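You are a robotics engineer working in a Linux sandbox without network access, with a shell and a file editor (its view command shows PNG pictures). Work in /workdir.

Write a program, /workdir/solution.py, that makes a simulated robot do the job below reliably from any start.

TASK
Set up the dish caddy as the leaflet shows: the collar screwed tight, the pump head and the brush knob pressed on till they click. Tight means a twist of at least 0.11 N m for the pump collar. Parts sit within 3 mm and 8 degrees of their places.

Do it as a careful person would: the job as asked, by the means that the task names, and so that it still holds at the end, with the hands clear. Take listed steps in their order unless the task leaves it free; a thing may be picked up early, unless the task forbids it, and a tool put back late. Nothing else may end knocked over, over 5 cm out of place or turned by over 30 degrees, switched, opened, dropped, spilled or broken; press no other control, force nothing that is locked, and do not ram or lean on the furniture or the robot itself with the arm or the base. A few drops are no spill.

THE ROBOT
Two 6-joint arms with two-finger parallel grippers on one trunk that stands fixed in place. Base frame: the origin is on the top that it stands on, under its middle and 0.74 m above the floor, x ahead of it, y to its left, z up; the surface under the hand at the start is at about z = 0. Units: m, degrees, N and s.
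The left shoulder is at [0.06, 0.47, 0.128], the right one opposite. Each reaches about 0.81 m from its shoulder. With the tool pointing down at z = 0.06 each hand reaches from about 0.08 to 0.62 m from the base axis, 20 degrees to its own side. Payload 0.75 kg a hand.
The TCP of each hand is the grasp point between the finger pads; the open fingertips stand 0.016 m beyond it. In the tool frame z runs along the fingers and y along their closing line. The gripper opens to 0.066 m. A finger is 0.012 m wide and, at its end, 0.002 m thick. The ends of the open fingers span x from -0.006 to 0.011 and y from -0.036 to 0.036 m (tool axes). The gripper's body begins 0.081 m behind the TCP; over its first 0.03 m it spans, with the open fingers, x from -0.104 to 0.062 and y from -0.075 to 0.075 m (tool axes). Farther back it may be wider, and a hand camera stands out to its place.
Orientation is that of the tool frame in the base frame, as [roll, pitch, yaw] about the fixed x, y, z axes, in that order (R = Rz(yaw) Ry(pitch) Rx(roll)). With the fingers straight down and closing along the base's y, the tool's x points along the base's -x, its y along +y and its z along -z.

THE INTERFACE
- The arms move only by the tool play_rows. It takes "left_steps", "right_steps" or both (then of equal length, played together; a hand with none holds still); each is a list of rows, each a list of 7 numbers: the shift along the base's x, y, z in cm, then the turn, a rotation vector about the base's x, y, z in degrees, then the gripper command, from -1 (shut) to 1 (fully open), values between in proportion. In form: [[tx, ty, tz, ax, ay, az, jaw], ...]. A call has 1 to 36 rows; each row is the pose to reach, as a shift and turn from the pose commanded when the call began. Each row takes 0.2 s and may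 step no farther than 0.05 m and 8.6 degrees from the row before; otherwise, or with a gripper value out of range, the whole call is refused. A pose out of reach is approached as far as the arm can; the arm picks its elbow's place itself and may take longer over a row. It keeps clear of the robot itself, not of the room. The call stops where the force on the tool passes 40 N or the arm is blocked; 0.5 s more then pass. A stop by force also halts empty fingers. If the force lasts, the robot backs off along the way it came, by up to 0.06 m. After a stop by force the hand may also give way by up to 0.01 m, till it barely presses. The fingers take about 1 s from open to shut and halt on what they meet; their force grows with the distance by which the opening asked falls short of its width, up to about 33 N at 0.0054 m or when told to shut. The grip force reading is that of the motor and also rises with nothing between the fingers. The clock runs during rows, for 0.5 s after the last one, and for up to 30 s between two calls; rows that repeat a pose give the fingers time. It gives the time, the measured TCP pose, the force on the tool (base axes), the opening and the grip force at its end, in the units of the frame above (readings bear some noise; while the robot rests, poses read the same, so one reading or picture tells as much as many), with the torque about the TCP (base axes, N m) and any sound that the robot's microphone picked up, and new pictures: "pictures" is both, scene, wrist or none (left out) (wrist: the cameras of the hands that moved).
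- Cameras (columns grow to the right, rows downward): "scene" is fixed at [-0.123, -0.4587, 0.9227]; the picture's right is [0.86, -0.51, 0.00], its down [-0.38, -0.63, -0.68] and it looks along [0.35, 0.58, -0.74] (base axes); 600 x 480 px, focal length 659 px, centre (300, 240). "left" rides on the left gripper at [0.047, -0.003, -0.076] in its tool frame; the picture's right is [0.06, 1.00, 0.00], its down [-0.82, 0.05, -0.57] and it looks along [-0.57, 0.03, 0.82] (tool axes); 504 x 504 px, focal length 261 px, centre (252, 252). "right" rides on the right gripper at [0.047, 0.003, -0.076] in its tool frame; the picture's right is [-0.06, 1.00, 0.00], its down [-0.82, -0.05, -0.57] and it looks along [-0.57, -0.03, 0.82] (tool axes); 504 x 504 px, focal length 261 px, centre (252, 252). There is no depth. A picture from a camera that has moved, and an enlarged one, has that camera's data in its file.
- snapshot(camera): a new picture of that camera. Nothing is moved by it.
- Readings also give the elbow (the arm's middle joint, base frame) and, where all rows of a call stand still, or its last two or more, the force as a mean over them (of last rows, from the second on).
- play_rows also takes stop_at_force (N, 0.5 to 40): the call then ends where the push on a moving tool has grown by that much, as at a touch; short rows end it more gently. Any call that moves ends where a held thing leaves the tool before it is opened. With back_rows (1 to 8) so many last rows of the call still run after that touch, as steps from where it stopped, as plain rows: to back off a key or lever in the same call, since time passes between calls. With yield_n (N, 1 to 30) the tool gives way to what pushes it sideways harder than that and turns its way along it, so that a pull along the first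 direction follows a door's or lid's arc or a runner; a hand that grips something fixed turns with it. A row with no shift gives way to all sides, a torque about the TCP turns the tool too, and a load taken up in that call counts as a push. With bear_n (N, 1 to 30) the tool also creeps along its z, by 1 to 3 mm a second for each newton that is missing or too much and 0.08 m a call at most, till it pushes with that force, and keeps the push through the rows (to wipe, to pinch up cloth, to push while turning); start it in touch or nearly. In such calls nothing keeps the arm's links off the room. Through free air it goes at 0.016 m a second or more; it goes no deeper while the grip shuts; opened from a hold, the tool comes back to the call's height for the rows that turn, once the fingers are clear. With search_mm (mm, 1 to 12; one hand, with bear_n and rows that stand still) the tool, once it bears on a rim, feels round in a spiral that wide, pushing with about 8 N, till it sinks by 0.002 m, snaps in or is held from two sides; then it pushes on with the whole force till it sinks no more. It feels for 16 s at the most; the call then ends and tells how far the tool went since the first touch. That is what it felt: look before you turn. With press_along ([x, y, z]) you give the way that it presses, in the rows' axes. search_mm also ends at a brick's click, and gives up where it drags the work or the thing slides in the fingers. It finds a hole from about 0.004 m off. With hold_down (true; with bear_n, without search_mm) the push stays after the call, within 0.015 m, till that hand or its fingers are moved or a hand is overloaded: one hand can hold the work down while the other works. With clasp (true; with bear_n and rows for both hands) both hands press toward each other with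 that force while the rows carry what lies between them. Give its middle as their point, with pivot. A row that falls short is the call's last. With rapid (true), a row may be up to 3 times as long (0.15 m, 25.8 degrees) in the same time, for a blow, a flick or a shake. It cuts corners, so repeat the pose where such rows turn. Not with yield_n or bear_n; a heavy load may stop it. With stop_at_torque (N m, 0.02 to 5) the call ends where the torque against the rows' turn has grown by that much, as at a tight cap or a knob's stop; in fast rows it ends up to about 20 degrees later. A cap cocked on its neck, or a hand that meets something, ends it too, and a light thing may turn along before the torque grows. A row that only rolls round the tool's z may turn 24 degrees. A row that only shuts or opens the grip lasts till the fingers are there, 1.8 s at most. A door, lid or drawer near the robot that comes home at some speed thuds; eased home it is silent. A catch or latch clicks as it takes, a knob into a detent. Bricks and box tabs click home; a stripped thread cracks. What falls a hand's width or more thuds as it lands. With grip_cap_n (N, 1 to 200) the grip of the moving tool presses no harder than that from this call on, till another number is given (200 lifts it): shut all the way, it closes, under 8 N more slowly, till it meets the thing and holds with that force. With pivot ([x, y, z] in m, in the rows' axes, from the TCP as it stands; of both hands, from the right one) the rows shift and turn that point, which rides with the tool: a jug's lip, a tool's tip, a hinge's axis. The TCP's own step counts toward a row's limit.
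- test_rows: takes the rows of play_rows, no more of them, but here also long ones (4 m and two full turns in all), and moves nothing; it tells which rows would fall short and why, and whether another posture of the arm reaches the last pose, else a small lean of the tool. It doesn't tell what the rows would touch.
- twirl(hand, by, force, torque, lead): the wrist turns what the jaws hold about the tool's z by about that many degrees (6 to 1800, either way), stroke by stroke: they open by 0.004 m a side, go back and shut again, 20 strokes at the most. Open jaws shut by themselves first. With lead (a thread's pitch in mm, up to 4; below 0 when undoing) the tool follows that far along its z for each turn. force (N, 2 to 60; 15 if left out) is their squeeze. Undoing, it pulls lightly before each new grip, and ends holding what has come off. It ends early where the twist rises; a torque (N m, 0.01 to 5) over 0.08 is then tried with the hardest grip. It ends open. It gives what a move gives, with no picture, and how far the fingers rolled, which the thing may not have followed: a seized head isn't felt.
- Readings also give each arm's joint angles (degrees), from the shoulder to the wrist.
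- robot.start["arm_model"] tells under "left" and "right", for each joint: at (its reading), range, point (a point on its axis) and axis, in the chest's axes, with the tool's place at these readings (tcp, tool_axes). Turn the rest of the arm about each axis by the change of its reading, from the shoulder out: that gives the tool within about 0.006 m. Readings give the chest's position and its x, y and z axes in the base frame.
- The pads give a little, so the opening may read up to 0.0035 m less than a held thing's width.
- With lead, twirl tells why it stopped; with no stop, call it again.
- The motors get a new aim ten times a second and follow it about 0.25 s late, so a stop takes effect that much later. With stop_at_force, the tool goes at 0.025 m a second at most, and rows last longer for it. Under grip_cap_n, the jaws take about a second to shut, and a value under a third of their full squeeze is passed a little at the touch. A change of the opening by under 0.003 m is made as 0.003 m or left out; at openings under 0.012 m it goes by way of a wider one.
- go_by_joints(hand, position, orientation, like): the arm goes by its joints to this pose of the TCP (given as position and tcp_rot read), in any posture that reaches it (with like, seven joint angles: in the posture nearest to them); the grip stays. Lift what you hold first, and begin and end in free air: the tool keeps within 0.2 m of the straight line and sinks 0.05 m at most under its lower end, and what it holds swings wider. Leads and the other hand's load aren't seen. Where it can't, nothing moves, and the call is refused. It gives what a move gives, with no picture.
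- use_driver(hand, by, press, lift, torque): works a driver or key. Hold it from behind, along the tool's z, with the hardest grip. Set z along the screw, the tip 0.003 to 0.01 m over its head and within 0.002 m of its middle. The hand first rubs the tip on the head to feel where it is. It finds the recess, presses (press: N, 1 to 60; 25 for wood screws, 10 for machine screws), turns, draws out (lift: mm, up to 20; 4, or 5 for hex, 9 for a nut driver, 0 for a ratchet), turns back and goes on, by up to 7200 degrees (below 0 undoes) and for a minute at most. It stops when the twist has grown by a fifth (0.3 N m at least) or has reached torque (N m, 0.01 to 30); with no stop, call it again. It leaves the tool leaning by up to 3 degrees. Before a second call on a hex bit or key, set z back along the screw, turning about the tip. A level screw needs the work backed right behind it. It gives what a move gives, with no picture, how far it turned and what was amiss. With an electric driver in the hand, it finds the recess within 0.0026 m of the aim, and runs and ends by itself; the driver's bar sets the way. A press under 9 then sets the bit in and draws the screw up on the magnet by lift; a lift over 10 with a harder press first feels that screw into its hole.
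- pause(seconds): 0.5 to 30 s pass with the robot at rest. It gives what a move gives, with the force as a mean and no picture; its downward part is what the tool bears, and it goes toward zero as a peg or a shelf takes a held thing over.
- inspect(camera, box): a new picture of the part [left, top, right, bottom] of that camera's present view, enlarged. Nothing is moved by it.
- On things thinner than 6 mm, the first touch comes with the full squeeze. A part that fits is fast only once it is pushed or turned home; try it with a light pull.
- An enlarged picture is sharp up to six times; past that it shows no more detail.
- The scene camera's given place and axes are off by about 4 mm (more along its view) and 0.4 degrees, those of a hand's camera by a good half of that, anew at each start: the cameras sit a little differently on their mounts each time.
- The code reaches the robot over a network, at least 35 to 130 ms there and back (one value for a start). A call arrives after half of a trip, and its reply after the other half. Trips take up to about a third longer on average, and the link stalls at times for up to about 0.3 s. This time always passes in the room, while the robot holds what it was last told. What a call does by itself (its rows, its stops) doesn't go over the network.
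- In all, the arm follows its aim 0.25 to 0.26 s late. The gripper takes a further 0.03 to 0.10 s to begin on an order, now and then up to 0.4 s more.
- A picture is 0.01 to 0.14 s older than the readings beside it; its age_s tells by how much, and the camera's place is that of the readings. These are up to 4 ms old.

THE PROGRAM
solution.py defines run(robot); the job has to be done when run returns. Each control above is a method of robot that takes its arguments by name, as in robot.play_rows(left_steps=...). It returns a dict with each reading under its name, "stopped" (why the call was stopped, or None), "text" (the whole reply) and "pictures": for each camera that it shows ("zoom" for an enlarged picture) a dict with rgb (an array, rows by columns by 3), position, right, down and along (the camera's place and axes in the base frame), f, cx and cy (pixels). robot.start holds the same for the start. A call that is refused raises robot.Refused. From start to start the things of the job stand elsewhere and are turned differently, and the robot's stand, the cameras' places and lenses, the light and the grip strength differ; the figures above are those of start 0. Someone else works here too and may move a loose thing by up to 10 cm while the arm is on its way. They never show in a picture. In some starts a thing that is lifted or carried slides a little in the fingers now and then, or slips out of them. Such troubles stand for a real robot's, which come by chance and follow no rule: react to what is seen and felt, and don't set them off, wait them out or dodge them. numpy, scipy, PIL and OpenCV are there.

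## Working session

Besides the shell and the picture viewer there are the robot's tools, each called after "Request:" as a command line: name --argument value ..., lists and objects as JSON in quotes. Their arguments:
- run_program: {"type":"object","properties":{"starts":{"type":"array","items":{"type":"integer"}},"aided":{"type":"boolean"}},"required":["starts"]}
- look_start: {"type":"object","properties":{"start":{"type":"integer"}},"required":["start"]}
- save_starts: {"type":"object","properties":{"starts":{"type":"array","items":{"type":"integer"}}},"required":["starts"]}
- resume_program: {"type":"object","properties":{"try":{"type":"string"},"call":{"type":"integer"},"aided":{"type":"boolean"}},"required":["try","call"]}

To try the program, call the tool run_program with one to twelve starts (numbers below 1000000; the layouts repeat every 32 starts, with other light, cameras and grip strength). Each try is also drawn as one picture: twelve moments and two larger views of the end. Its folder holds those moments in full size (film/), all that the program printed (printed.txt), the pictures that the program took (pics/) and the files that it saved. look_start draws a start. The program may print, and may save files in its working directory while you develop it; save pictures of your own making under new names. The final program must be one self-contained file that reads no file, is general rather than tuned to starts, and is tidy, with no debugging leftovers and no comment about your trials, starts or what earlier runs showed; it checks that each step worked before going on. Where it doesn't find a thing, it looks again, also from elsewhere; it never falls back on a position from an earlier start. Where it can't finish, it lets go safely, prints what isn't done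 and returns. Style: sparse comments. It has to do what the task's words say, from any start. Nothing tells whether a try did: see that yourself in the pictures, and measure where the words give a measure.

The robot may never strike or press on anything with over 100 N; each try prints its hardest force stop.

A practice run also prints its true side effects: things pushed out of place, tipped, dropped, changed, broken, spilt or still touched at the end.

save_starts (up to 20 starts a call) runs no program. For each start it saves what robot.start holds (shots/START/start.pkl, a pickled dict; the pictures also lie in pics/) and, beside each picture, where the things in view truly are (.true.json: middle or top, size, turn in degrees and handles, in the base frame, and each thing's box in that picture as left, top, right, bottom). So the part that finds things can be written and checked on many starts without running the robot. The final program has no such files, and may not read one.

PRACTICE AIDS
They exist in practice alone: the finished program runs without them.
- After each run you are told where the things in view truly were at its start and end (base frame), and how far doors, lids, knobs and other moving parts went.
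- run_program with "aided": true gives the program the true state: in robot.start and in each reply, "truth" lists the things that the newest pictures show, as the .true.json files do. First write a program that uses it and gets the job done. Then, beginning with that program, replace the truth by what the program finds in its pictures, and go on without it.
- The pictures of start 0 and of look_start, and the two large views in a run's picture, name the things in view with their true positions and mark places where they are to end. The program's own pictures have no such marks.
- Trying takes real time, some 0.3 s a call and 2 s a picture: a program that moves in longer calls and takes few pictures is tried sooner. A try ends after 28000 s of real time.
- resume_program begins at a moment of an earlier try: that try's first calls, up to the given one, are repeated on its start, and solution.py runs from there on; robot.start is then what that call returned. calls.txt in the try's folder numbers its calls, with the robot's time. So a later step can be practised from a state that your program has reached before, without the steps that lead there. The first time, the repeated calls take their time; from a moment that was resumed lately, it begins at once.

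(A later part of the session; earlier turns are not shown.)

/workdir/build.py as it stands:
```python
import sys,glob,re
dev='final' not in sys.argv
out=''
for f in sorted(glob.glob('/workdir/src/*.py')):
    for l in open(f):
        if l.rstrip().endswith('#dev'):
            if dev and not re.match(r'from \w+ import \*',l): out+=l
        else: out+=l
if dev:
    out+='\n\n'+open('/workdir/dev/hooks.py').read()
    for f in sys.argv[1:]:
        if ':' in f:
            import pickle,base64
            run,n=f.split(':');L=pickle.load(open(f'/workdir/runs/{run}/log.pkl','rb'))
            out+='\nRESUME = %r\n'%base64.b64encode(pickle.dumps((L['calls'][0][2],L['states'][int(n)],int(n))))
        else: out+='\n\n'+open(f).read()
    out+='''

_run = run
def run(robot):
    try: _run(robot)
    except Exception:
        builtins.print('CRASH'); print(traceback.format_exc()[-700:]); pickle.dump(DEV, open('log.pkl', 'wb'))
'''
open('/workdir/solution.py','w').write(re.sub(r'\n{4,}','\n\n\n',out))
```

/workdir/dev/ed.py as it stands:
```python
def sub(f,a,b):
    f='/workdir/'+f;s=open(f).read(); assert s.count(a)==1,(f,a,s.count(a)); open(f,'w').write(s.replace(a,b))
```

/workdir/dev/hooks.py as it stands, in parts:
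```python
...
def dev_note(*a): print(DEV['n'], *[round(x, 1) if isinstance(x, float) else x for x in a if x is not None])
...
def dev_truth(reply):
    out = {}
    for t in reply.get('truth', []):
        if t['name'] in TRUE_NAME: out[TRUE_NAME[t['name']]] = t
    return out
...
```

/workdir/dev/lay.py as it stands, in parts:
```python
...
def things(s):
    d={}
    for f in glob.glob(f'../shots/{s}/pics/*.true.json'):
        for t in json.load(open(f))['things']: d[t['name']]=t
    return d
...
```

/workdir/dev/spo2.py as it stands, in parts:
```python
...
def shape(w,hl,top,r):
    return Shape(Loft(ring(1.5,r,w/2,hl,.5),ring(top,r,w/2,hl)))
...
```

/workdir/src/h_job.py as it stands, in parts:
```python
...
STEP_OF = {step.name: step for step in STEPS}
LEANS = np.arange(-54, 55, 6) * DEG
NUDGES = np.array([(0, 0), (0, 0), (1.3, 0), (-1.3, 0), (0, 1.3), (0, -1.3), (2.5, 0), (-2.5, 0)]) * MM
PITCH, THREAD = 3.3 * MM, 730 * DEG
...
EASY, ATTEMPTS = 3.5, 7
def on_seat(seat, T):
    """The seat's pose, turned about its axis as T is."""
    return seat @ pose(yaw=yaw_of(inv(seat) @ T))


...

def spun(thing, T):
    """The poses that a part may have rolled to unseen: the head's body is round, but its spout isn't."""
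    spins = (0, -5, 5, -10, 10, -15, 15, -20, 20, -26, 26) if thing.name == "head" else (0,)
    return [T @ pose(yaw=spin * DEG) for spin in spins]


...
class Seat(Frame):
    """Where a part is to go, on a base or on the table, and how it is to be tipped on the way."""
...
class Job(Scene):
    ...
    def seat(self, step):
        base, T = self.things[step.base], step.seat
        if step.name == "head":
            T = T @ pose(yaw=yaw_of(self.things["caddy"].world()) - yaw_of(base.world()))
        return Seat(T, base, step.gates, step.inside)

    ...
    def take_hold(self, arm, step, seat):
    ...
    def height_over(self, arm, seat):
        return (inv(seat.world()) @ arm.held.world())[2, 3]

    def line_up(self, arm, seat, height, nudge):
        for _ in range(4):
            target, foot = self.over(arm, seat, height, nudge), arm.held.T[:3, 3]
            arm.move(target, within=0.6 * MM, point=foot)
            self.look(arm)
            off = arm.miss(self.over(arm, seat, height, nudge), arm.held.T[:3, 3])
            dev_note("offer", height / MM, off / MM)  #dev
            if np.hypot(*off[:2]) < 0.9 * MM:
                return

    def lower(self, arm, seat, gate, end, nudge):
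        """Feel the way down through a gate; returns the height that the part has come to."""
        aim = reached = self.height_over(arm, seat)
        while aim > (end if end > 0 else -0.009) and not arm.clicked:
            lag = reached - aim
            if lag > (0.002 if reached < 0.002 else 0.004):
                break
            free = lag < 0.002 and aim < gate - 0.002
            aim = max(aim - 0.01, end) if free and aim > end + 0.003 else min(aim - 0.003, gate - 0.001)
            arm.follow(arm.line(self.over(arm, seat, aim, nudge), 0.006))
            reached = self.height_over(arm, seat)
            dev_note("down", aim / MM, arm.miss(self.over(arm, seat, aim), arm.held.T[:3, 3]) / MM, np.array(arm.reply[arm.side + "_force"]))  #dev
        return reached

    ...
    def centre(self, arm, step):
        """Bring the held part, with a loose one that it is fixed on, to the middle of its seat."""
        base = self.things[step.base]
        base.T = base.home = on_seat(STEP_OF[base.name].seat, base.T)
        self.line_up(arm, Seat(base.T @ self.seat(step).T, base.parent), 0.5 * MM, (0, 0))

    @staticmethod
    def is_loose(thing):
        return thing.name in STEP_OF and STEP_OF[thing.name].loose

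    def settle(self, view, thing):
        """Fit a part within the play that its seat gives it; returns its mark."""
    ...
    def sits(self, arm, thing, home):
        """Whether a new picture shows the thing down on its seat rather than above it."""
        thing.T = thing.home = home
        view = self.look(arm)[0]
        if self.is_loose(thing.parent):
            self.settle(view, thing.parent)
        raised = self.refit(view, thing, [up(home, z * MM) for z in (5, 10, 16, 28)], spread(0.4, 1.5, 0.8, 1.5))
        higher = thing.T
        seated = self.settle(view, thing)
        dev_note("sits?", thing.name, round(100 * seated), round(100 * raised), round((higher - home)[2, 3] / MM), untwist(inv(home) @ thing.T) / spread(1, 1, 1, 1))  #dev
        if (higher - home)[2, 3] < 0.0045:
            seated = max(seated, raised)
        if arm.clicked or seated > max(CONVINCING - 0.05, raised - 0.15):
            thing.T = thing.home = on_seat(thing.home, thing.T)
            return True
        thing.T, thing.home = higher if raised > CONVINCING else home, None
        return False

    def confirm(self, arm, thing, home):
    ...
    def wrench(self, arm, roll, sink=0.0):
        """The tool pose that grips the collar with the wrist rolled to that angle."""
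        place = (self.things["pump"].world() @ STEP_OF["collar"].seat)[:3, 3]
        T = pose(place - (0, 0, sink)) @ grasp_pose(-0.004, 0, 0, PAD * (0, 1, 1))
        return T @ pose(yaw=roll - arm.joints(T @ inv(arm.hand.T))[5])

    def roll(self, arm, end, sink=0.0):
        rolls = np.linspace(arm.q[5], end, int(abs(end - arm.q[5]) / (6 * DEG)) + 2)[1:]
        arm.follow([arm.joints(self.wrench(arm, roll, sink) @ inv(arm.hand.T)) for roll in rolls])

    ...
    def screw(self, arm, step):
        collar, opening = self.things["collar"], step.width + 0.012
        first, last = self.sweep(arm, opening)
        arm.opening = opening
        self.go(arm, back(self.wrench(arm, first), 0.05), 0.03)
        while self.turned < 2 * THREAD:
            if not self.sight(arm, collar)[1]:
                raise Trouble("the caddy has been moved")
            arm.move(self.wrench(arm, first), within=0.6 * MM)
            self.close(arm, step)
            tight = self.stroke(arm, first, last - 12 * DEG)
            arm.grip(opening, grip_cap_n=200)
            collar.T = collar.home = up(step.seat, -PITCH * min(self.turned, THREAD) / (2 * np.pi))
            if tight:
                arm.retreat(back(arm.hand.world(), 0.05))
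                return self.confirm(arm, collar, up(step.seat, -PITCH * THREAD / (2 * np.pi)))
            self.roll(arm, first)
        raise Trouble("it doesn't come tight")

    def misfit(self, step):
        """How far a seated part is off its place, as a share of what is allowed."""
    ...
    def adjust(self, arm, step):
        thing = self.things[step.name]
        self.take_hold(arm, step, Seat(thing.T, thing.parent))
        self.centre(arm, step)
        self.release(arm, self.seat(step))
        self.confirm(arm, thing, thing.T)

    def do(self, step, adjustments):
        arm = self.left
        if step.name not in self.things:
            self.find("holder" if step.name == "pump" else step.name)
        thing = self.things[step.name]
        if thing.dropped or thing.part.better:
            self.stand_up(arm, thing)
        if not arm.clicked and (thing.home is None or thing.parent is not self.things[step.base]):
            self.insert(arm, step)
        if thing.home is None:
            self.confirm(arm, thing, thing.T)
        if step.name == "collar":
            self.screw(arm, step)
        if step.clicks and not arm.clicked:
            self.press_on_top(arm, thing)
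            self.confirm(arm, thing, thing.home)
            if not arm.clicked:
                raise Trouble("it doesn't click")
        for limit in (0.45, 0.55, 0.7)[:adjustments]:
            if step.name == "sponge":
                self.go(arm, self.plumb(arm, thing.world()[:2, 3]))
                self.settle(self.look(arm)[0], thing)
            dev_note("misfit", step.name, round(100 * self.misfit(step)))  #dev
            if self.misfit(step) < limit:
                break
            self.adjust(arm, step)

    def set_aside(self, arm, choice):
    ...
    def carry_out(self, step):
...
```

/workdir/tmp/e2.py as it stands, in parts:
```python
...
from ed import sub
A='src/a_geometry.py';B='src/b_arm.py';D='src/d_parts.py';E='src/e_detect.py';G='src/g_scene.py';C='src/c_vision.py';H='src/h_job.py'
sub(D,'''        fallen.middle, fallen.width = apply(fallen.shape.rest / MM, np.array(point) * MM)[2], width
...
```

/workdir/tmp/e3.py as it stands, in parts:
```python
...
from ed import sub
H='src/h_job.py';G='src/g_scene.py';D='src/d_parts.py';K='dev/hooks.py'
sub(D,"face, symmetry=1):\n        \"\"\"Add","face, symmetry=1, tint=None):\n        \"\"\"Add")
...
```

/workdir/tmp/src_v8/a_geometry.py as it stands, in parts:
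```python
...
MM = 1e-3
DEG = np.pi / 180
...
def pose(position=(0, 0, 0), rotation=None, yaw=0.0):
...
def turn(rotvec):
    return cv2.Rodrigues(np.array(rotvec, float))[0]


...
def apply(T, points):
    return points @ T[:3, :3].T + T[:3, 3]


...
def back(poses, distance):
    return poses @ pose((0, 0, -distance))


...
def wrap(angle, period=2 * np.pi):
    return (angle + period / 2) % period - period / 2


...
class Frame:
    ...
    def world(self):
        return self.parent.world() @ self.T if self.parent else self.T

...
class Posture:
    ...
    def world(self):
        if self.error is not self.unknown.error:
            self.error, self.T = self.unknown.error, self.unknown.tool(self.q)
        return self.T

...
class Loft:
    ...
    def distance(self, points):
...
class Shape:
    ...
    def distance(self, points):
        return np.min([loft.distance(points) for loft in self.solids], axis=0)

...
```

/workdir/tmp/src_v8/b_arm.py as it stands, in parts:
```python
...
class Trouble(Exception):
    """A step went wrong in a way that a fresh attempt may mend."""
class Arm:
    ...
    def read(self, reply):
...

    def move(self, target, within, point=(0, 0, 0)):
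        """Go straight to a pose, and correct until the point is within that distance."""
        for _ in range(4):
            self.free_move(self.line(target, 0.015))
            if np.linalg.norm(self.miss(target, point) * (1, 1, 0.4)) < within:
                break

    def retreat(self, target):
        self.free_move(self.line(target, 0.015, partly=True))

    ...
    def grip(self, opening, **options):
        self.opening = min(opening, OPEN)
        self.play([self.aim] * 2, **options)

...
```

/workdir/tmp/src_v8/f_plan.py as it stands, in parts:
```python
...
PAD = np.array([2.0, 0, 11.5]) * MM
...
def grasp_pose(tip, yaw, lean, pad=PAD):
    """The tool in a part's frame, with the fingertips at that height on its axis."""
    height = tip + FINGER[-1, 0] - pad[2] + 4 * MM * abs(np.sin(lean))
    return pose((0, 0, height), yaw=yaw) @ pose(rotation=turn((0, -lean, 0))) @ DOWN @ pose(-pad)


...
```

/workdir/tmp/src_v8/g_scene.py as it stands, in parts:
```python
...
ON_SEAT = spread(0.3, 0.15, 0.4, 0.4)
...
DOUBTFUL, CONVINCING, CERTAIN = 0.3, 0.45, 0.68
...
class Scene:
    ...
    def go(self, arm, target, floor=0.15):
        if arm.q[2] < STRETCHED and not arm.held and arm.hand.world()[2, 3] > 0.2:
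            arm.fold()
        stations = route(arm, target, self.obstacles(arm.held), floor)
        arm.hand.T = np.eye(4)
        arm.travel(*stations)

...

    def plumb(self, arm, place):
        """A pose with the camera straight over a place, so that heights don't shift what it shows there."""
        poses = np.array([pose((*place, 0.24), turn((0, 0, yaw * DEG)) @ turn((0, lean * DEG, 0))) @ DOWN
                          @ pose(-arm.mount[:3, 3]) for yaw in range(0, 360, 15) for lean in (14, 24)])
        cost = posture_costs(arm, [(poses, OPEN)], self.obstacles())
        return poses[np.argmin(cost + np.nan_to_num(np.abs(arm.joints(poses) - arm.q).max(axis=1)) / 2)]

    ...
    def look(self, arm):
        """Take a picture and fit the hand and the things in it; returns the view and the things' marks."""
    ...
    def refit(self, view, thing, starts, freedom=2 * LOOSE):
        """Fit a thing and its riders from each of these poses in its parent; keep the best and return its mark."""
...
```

```bash
cd /workdir/dev && python3 - <<'E'
from ed import sub
sub('src/b_arm.py','''    def move(self, target, within, point=(0, 0, 0)):
        """Go straight to a pose, and correct until the point is within that distance."""
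        for _ in range(4):''','''    def move(self, target, within, point=(0, 0, 0), tries=7):
        """Go straight to a pose, and correct until the point is within that distance."""
        for _ in range(tries):''')
sub('src/h_job.py','arm.move(target, within=0.6 * MM, point=foot)','arm.move(target, within=0.6 * MM, point=foot, tries=4)')
# overtravel
sub('src/h_job.py','''        while aim > (end if end > 0 else -0.009) and not arm.clicked:
''','''        deepest = end if end > 0 else -0.002 if arm.hold.loose else -0.009
        while aim > deepest and not arm.clicked:
''')
sub('src/h_job.py','''        self.line_up(arm, Seat(base.T @ self.seat(step).T, base.parent), 0.5 * MM, (0, 0))
''','''        seat = Seat(base.T @ self.seat(step).T, base.parent)
        self.line_up(arm, seat, max(self.height_over(arm, seat), 0.5 * MM), (0, 0))
''')
# sits
sub('src/h_job.py','''        if arm.clicked or seated > max(CONVINCING - 0.05, raised - 0.15):
''','''        if arm.clicked or seated > max(CONVINCING + (0.1 if thing.name in PLAIN else -0.05), raised - 0.15):
''')
sub('src/h_job.py','''LEANS = np.arange(-54''','''PLAIN = "bottle", "collar", "cup", "basket"  # these show plainly on their seats
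LEANS = np.arange(-54''')
# collar
sub('src/h_job.py','grasp_pose(-0.004, 0, 0, PAD * (0, 1, 1))','grasp_pose(-0.003, 0, 0, PAD * (0, 1, 1))')
sub('src/h_job.py','''            arm.grip(opening, grip_cap_n=200)
            collar.T =''','''            jammed = tight and self.turned < THREAD - 90 * DEG
            if jammed:
                self.roll(arm, max(arm.q[5] - 36 * DEG, first), 2 * MM)
            arm.grip(opening, grip_cap_n=200)
            collar.T =''')
E
sed -n '/def wrench/,/def misfit/p' ../src/h_job.py
```

```text
    def wrench(self, arm, roll, sink=0.0):
        """The tool pose that grips the collar with the wrist rolled to that angle."""
        place = (self.things["pump"].world() @ STEP_OF["collar"].seat)[:3, 3]
        T = pose(place - (0, 0, sink)) @ grasp_pose(-0.003, 0, 0, PAD * (0, 1, 1))
        return T @ pose(yaw=roll - arm.joints(T @ inv(arm.hand.T))[5])

    def roll(self, arm, end, sink=0.0):
        rolls = np.linspace(arm.q[5], end, int(abs(end - arm.q[5]) / (6 * DEG)) + 2)[1:]
        arm.follow([arm.joints(self.wrench(arm, roll, sink) @ inv(arm.hand.T)) for roll in rolls])

    def sweep(self, arm, opening):
        """The longest run of wrist angles that is free round the collar."""
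        rolls = np.arange(-156, 157, 12) * DEG
        poses = np.array([self.wrench(arm, roll) for roll in rolls])
        clear = clearance(poses, opening, self.obstacles(self.things["collar"], self.things["pump"])) > 0.003
        runs, _ = ndimage.label(clear & arm.allows(arm.joints(poses)))
        rolls = rolls[runs == np.bincount(runs, runs > 0).argmax()]
        if len(rolls) < 4 or not runs.any():
            raise Trouble("there is no room to turn it")
        return rolls[0], rolls[-1]

    def stroke(self, arm, first, last):
        """Turn the gripped collar on, in small steps near the thread's end; returns whether it is tight."""
        roll, firm = first, 0
        while roll < last or firm:
            by = 3 * DEG if firm else 6 * DEG if self.turned > THREAD - 75 * DEG else 24 * DEG
            roll, self.turned = roll + by, self.turned + by
            self.roll(arm, roll, MM + PITCH * (roll - first) / (2 * np.pi))
            dev_note("turn", round(self.turned / DEG), round(100 * arm.torque), arm.push, arm.miss(self.wrench(arm, roll)) / MM)  #dev
            firm = firm + 1 if arm.torque > FIRM else 0
            if arm.torque > TIGHT or firm > 3:
                return True
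        return False

    def screw(self, arm, step):
        collar, opening = self.things["collar"], step.width + 0.012
        first, last = self.sweep(arm, opening)
        arm.opening = opening
        self.go(arm, back(self.wrench(arm, first), 0.05), 0.03)
        while self.turned < 2 * THREAD:
            if not self.sight(arm, collar)[1]:
                raise Trouble("the caddy has been moved")
            arm.move(self.wrench(arm, first), within=0.6 * MM)
            self.close(arm, step)
            tight = self.stroke(arm, first, last - 12 * DEG)
            jammed = tight and self.turned < THREAD - 90 * DEG
            if jammed:
                self.roll(arm, max(arm.q[5] - 36 * DEG, first), 2 * MM)
            arm.grip(opening, grip_cap_n=200)
            collar.T = collar.home = up(step.seat, -PITCH * min(self.turned, THREAD) / (2 * np.pi))
            if tight:
                arm.retreat(back(arm.hand.world(), 0.05))
                return self.confirm(arm, collar, up(step.seat, -PITCH * THREAD / (2 * np.pi)))
            self.roll(arm, first)
        raise Trouble("it doesn't come tight")

    def misfit(self, step):
```

```bash
cd /workdir/dev && python3 - <<'E'
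from ed import sub
sub('src/h_job.py','''            jammed = tight and self.turned < THREAD - 90 * DEG
            if jammed:
                self.roll(arm, max(arm.q[5] - 36 * DEG, first), 2 * MM)
''','')
sub('src/h_job.py','''                arm.retreat(back(arm.hand.world(), 0.05))
                return self.confirm(''','''                arm.retreat(back(arm.hand.world(), 0.05))
                if self.turned < THREAD - 90 * DEG:
                    raise Trouble("the twist rises before the thread's end")
                return self.confirm(''')
sub('src/h_job.py','''        if not arm.clicked and (thing.home is None or thing.parent is not self.things[step.base]):
''','''        fastened = arm.clicked or (step.name == "collar" and self.turned > 0)
        if not fastened and (thing.home is None or thing.parent is not self.things[step.base]):
''')
# review
sub('src/h_job.py','''def spun(thing, T):
    """The poses that a part may have rolled to unseen: the head's body is round, but its spout isn't."""
    spins = (0, -5, 5, -10, 10, -15, 15, -20, 20, -26, 26) if thing.name == "head" else (0,)
''','''def spun(thing, T, most=26):
    """The poses that a part may have rolled to unseen: the head's body is round, but its spout isn't."""
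    spins = sorted(range(-most, most + 1, 5), key=abs) if thing.name == "head" else (0,)
'''.replace('most=26','most=25'))
sub('src/h_job.py','''        self.take_hold(arm, step, Seat(thing.T, thing.parent))
''','''        self.take_hold(arm, step, self.seat(step))
''')
sub('src/h_job.py','''    def do(self, step, adjustments):
''','''    def look_down_on(self, arm, thing):
        self.go(arm, self.plumb(arm, thing))
        view = self.look(arm)[0]
        if self.is_loose(thing.parent):
            self.settle(view, thing.parent)
        was = thing.home
        thing.home = on_seat(was, thing.T) if self.refit(view, thing, spun(thing, was, 180), ON_SEAT) > CONVINCING else was
        self.settle(view, thing)

    def do(self, step, adjustments):
''')
E
sed -n '/def settle/,/def wrench/p;/def adjust/,/def set_aside/p;/def carry_out/,$p' ../src/h_job.py
```

```text
    def settle(self, view, thing):
        """Fit a part within the play that its seat gives it; returns its mark."""
        if not self.is_loose(thing):
            return self.refit(view, thing, spun(thing, thing.home), spread(0.5, 0.3, 0.7, 1.5))
        middle = on_seat(STEP_OF[thing.name].seat, thing.home)
        mark = self.refit(view, thing, around(middle), spread(1.2, 0.3, 0.5, 2))
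        thing.home = up(levelled(thing.T), middle[2, 3])
        return mark

    def sits(self, arm, thing, home):
        """Whether a new picture shows the thing down on its seat rather than above it."""
        thing.T = thing.home = home
        view = self.look(arm)[0]
        if self.is_loose(thing.parent):
            self.settle(view, thing.parent)
        raised = self.refit(view, thing, [up(home, z * MM) for z in (5, 10, 16, 28)], spread(0.4, 1.5, 0.8, 1.5))
        higher = thing.T
        seated = self.settle(view, thing)
        dev_note("sits?", thing.name, round(100 * seated), round(100 * raised), round((higher - home)[2, 3] / MM), untwist(inv(home) @ thing.T) / spread(1, 1, 1, 1))  #dev
        if (higher - home)[2, 3] < 0.0045:
            seated = max(seated, raised)
        if arm.clicked or seated > max(CONVINCING + (0.1 if thing.name in PLAIN else -0.05), raised - 0.15):
            thing.T = thing.home = on_seat(thing.home, thing.T)
            return True
        thing.T, thing.home = higher if raised > CONVINCING else home, None
        return False

    def confirm(self, arm, thing, home):
        if self.sits(arm, thing, home):
            return
        height = max(0.17, (thing.parent.world() @ home)[2, 3] + 0.1)
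        for roll in (-90, 90):
            self.go(arm, self.overhead(arm, thing.parent.world()[:3, 3], height, roll))
            if self.sits(arm, thing, home):
                return
        raise Trouble("it doesn't sit right")

    def wrench(self, arm, roll, sink=0.0):
    def adjust(self, arm, step):
        thing = self.things[step.name]
        self.take_hold(arm, step, self.seat(step))
        self.centre(arm, step)
        self.release(arm, self.seat(step))
        self.confirm(arm, thing, thing.T)

    def look_down_on(self, arm, thing):
        self.go(arm, self.plumb(arm, thing))
        view = self.look(arm)[0]
        if self.is_loose(thing.parent):
            self.settle(view, thing.parent)
        was = thing.home
        thing.home = on_seat(was, thing.T) if self.refit(view, thing, spun(thing, was, 180), ON_SEAT) > CONVINCING else was
        self.settle(view, thing)

    def do(self, step, adjustments):
        arm = self.left
        if step.name not in self.things:
            self.find("holder" if step.name == "pump" else step.name)
        thing = self.things[step.name]
        if thing.dropped or thing.part.better:
            self.stand_up(arm, thing)
        fastened = arm.clicked or (step.name == "collar" and self.turned > 0)
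        if not fastened and (thing.home is None or thing.parent is not self.things[step.base]):
            self.insert(arm, step)
        if thing.home is None:
            self.confirm(arm, thing, thing.T)
        if step.name == "collar":
            self.screw(arm, step)
        if step.clicks and not arm.clicked:
            self.press_on_top(arm, thing)
            self.confirm(arm, thing, thing.home)
            if not arm.clicked:
                raise Trouble("it doesn't click")
        for limit in (0.45, 0.55, 0.7)[:adjustments]:
            if step.name == "sponge":
                self.go(arm, self.plumb(arm, thing.world()[:2, 3]))
                self.settle(self.look(arm)[0], thing)
            dev_note("misfit", step.name, round(100 * self.misfit(step)))  #dev
            if self.misfit(step) < limit:
                break
            self.adjust(arm, step)

    def set_aside(self, arm, choice):
    def carry_out(self, step):
        self.left.clicked = False
        for attempt in range(ATTEMPTS):
            try:
                self.park(self.right)
                return self.do(step, ATTEMPTS - 1 - attempt)
            except Trouble as trouble:
                print(f"{step.name}: {trouble}")
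            for arm in self.arms:
                if not arm.parked:
                    self.mishaps.append(arm.hand.world())
                    self.let_go(arm, step)
        raise Trouble(f"the {step.name} could not be fitted")

    def work(self):
        try:
            self.survey(SURVEY)
        except Trouble as trouble:
            print(f"looking round: {trouble}")
            self.survey(SECOND_SURVEY + SURVEY)
        dev_survey(self)  #dev
        for step in STEPS:
            self.carry_out(step)
            self.done.append(step.name)


def run(robot):
    robot = dev_wrap(robot)  #dev
    job = Job(robot)
    DEV_JOB.append(job)  #dev
    try:
        job.work()
    except Trouble as trouble:
        print("Stopped:", trouble)
    for arm in job.arms:
        with contextlib.suppress(Trouble):
            job.park(arm)
    missing = [step.name for step in STEPS if step.name not in job.done or job.misfit(step) > 1]
    print("Not done: " + ", ".join(missing) if missing else "The caddy is set up.")
    dev_save(job)  #dev
```

```bash
cd /workdir/dev && python3 - <<'E'
from ed import sub
s=open('../src/h_job.py').read()
a=s.index("    def look_down_on(");b=s.index("    def do(")
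sub('src/h_job.py',s[a:b],'''    def straighten(self, arm, step, limits, afresh):
        """Adjust a seated part until its misfit is under a limit; afresh, look down on it first."""
        thing = self.things[step.name]
        for limit in limits:
            if afresh:
                self.go(arm, self.plumb(arm, thing))
                self.settle(self.look(arm)[0], thing.parent if self.is_loose(thing.parent) else thing, 180)
            dev_note("misfit", step.name, round(100 * self.misfit(step)), dev_misfit(arm, step))  #dev
            if self.misfit(step) < limit:
                return
            self.adjust(arm, step)

''')
s=open('../src/h_job.py').read()
a=s.index("        for limit in (0.45, 0.55, 0.7)[:adjustments]:");b=s.index("    def set_aside(")
sub('src/h_job.py',s[a:b],'''        self.straighten(arm, step, (0.45, 0.55, 0.7)[:adjustments], step.name == "sponge")

    def review(self, step, adjustments):
        self.straighten(self.left, step, (0.75, 0.85)[:adjustments], True)

''')
sub('src/h_job.py','def settle(self, view, thing):','def settle(self, view, thing, spin=25):')
sub('src/h_job.py','spun(thing, thing.home), spread','spun(thing, thing.home, spin), spread')
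sub('src/h_job.py','''    def carry_out(self, step):
        self.left.clicked = False
''','''    def carry_out(self, action, step):
        self.left.clicked = step.name in self.done
''')
sub('src/h_job.py','return self.do(step, ATTEMPTS - 1 - attempt)','return action(step, ATTEMPTS - 1 - attempt)')
sub('src/h_job.py','''            self.carry_out(step)
            self.done.append(step.name)
''','''            self.carry_out(self.do, step)
            self.done.append(step.name)
        for name in ("head", "knob"):  # these stay free to move, so later steps may have nudged them
            self.carry_out(self.review, STEP_OF[name])
''')
sub('src/g_scene.py','''    def plumb(self, arm, place):
        """A pose with the camera straight over a place, so that heights don't shift what it shows there."""
        poses = np.array([pose((*place, 0.24), turn(''','''    def plumb(self, arm, thing):
        """A pose with the camera straight over a thing, so that heights don't shift what it shows there."""
        eye = thing.world()[:3, 3] + (0, 0, thing.shape.height + 0.155)
        poses = np.array([pose(eye, turn(''')
open('hooks.py','a').write('''
def dev_misfit(arm, step):
    tr = dev_truth(arm.reply); n = step.name
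    if n not in tr or 'caddy' not in tr: return ''
    if n == 'head': return f"true {abs(wrap((tr[n]['yaw'] - tr['caddy']['yaw']) * DEG)) / (8 * DEG) * 100:.0f}"
    if n not in ('brush', 'knob', 'sponge'): return ''
    at = apply(pose(tr['caddy']['centre'], yaw=tr['caddy']['yaw'] * DEG), np.array([.068 if n == 'sponge' else .004, 0, 0]))
    return f"true {np.hypot(*(at - tr[n]['centre'])[:2]) / (3 * MM) * 100:.0f}"
''')
E
grep -n "carry_out" *.py | head; cd ..; sed -n '/def plumb/,/def park/p' src/g_scene.py; sed -n '/def posture_costs/,/^def route/p' src/f_plan.py; python3 build.py && python3 -c "import solution" && echo ok
```

```text
    def plumb(self, arm, thing):
        """A pose with the camera straight over a thing, so that heights don't shift what it shows there."""
        eye = thing.world()[:3, 3] + (0, 0, thing.shape.height + 0.155)
        poses = np.array([pose(eye, turn((0, 0, yaw * DEG)) @ turn((0, lean * DEG, 0))) @ DOWN
                          @ pose(-arm.mount[:3, 3]) for yaw in range(0, 360, 15) for lean in (14, 24)])
        cost = posture_costs(arm, [(poses, OPEN)], self.obstacles())
        return poses[np.argmin(cost + np.nan_to_num(np.abs(arm.joints(poses) - arm.q).max(axis=1)) / 2)]

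    def park(self, arm):
def posture_costs(arm, stages, obstacles):
    """How poor each option is, given as stages of (tool poses, opening) that it passes through."""
    cost = np.zeros(len(stages[0][0]))
    for poses, opening in stages:
        q = arm.joints(poses)
        room = np.nan_to_num(np.minimum(q - arm.LOW, arm.HIGH - q).min(axis=1))
        fine = (room > 2 * DEG) & np.isfinite(cost)
        gap = np.zeros(len(poses))
        if fine.any():
            gap[fine] = clearance(poses[fine], opening, obstacles, tips=6)
        worst = 3 * np.exp(-room.clip(0) / (8 * DEG)) + 6 * np.exp(-gap.clip(0) / 0.008)
        cost = np.where(gap > 0, np.maximum(cost, worst), np.inf)
    return cost + 0.15 * np.abs(np.nan_to_num(q[:, 5]))
ok
```

```bash
cd /workdir && python3 build.py && python3 -c "import solution" && wc -l src/*.py solution.py && ls runs | tail -15
```

```text
   256 src/a_geometry.py
   209 src/b_arm.py
   213 src/c_vision.py
   137 src/d_parts.py
   111 src/e_detect.py
   146 src/f_plan.py
   329 src/g_scene.py
   723 src/h_job.py
  2215 solution.py
  4339 total
032_start180
033_start20
034_start172
035_start192
035_start193
035_start196
035_start198
035_start201
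035_start204
035_start205
035_start206
035_start212
035_start218
035_start219
035_start220
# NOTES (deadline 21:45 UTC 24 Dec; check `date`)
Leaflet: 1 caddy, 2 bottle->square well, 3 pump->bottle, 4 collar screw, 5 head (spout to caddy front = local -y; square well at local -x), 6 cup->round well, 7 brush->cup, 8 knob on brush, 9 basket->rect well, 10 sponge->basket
shots/0..31 saved (save_starts counted as SHOWN: no new layout left -> must say so in closing words; use fresh start numbers). dev/mont.py OUT cols scale files.. = montage. no matplotlib.
```

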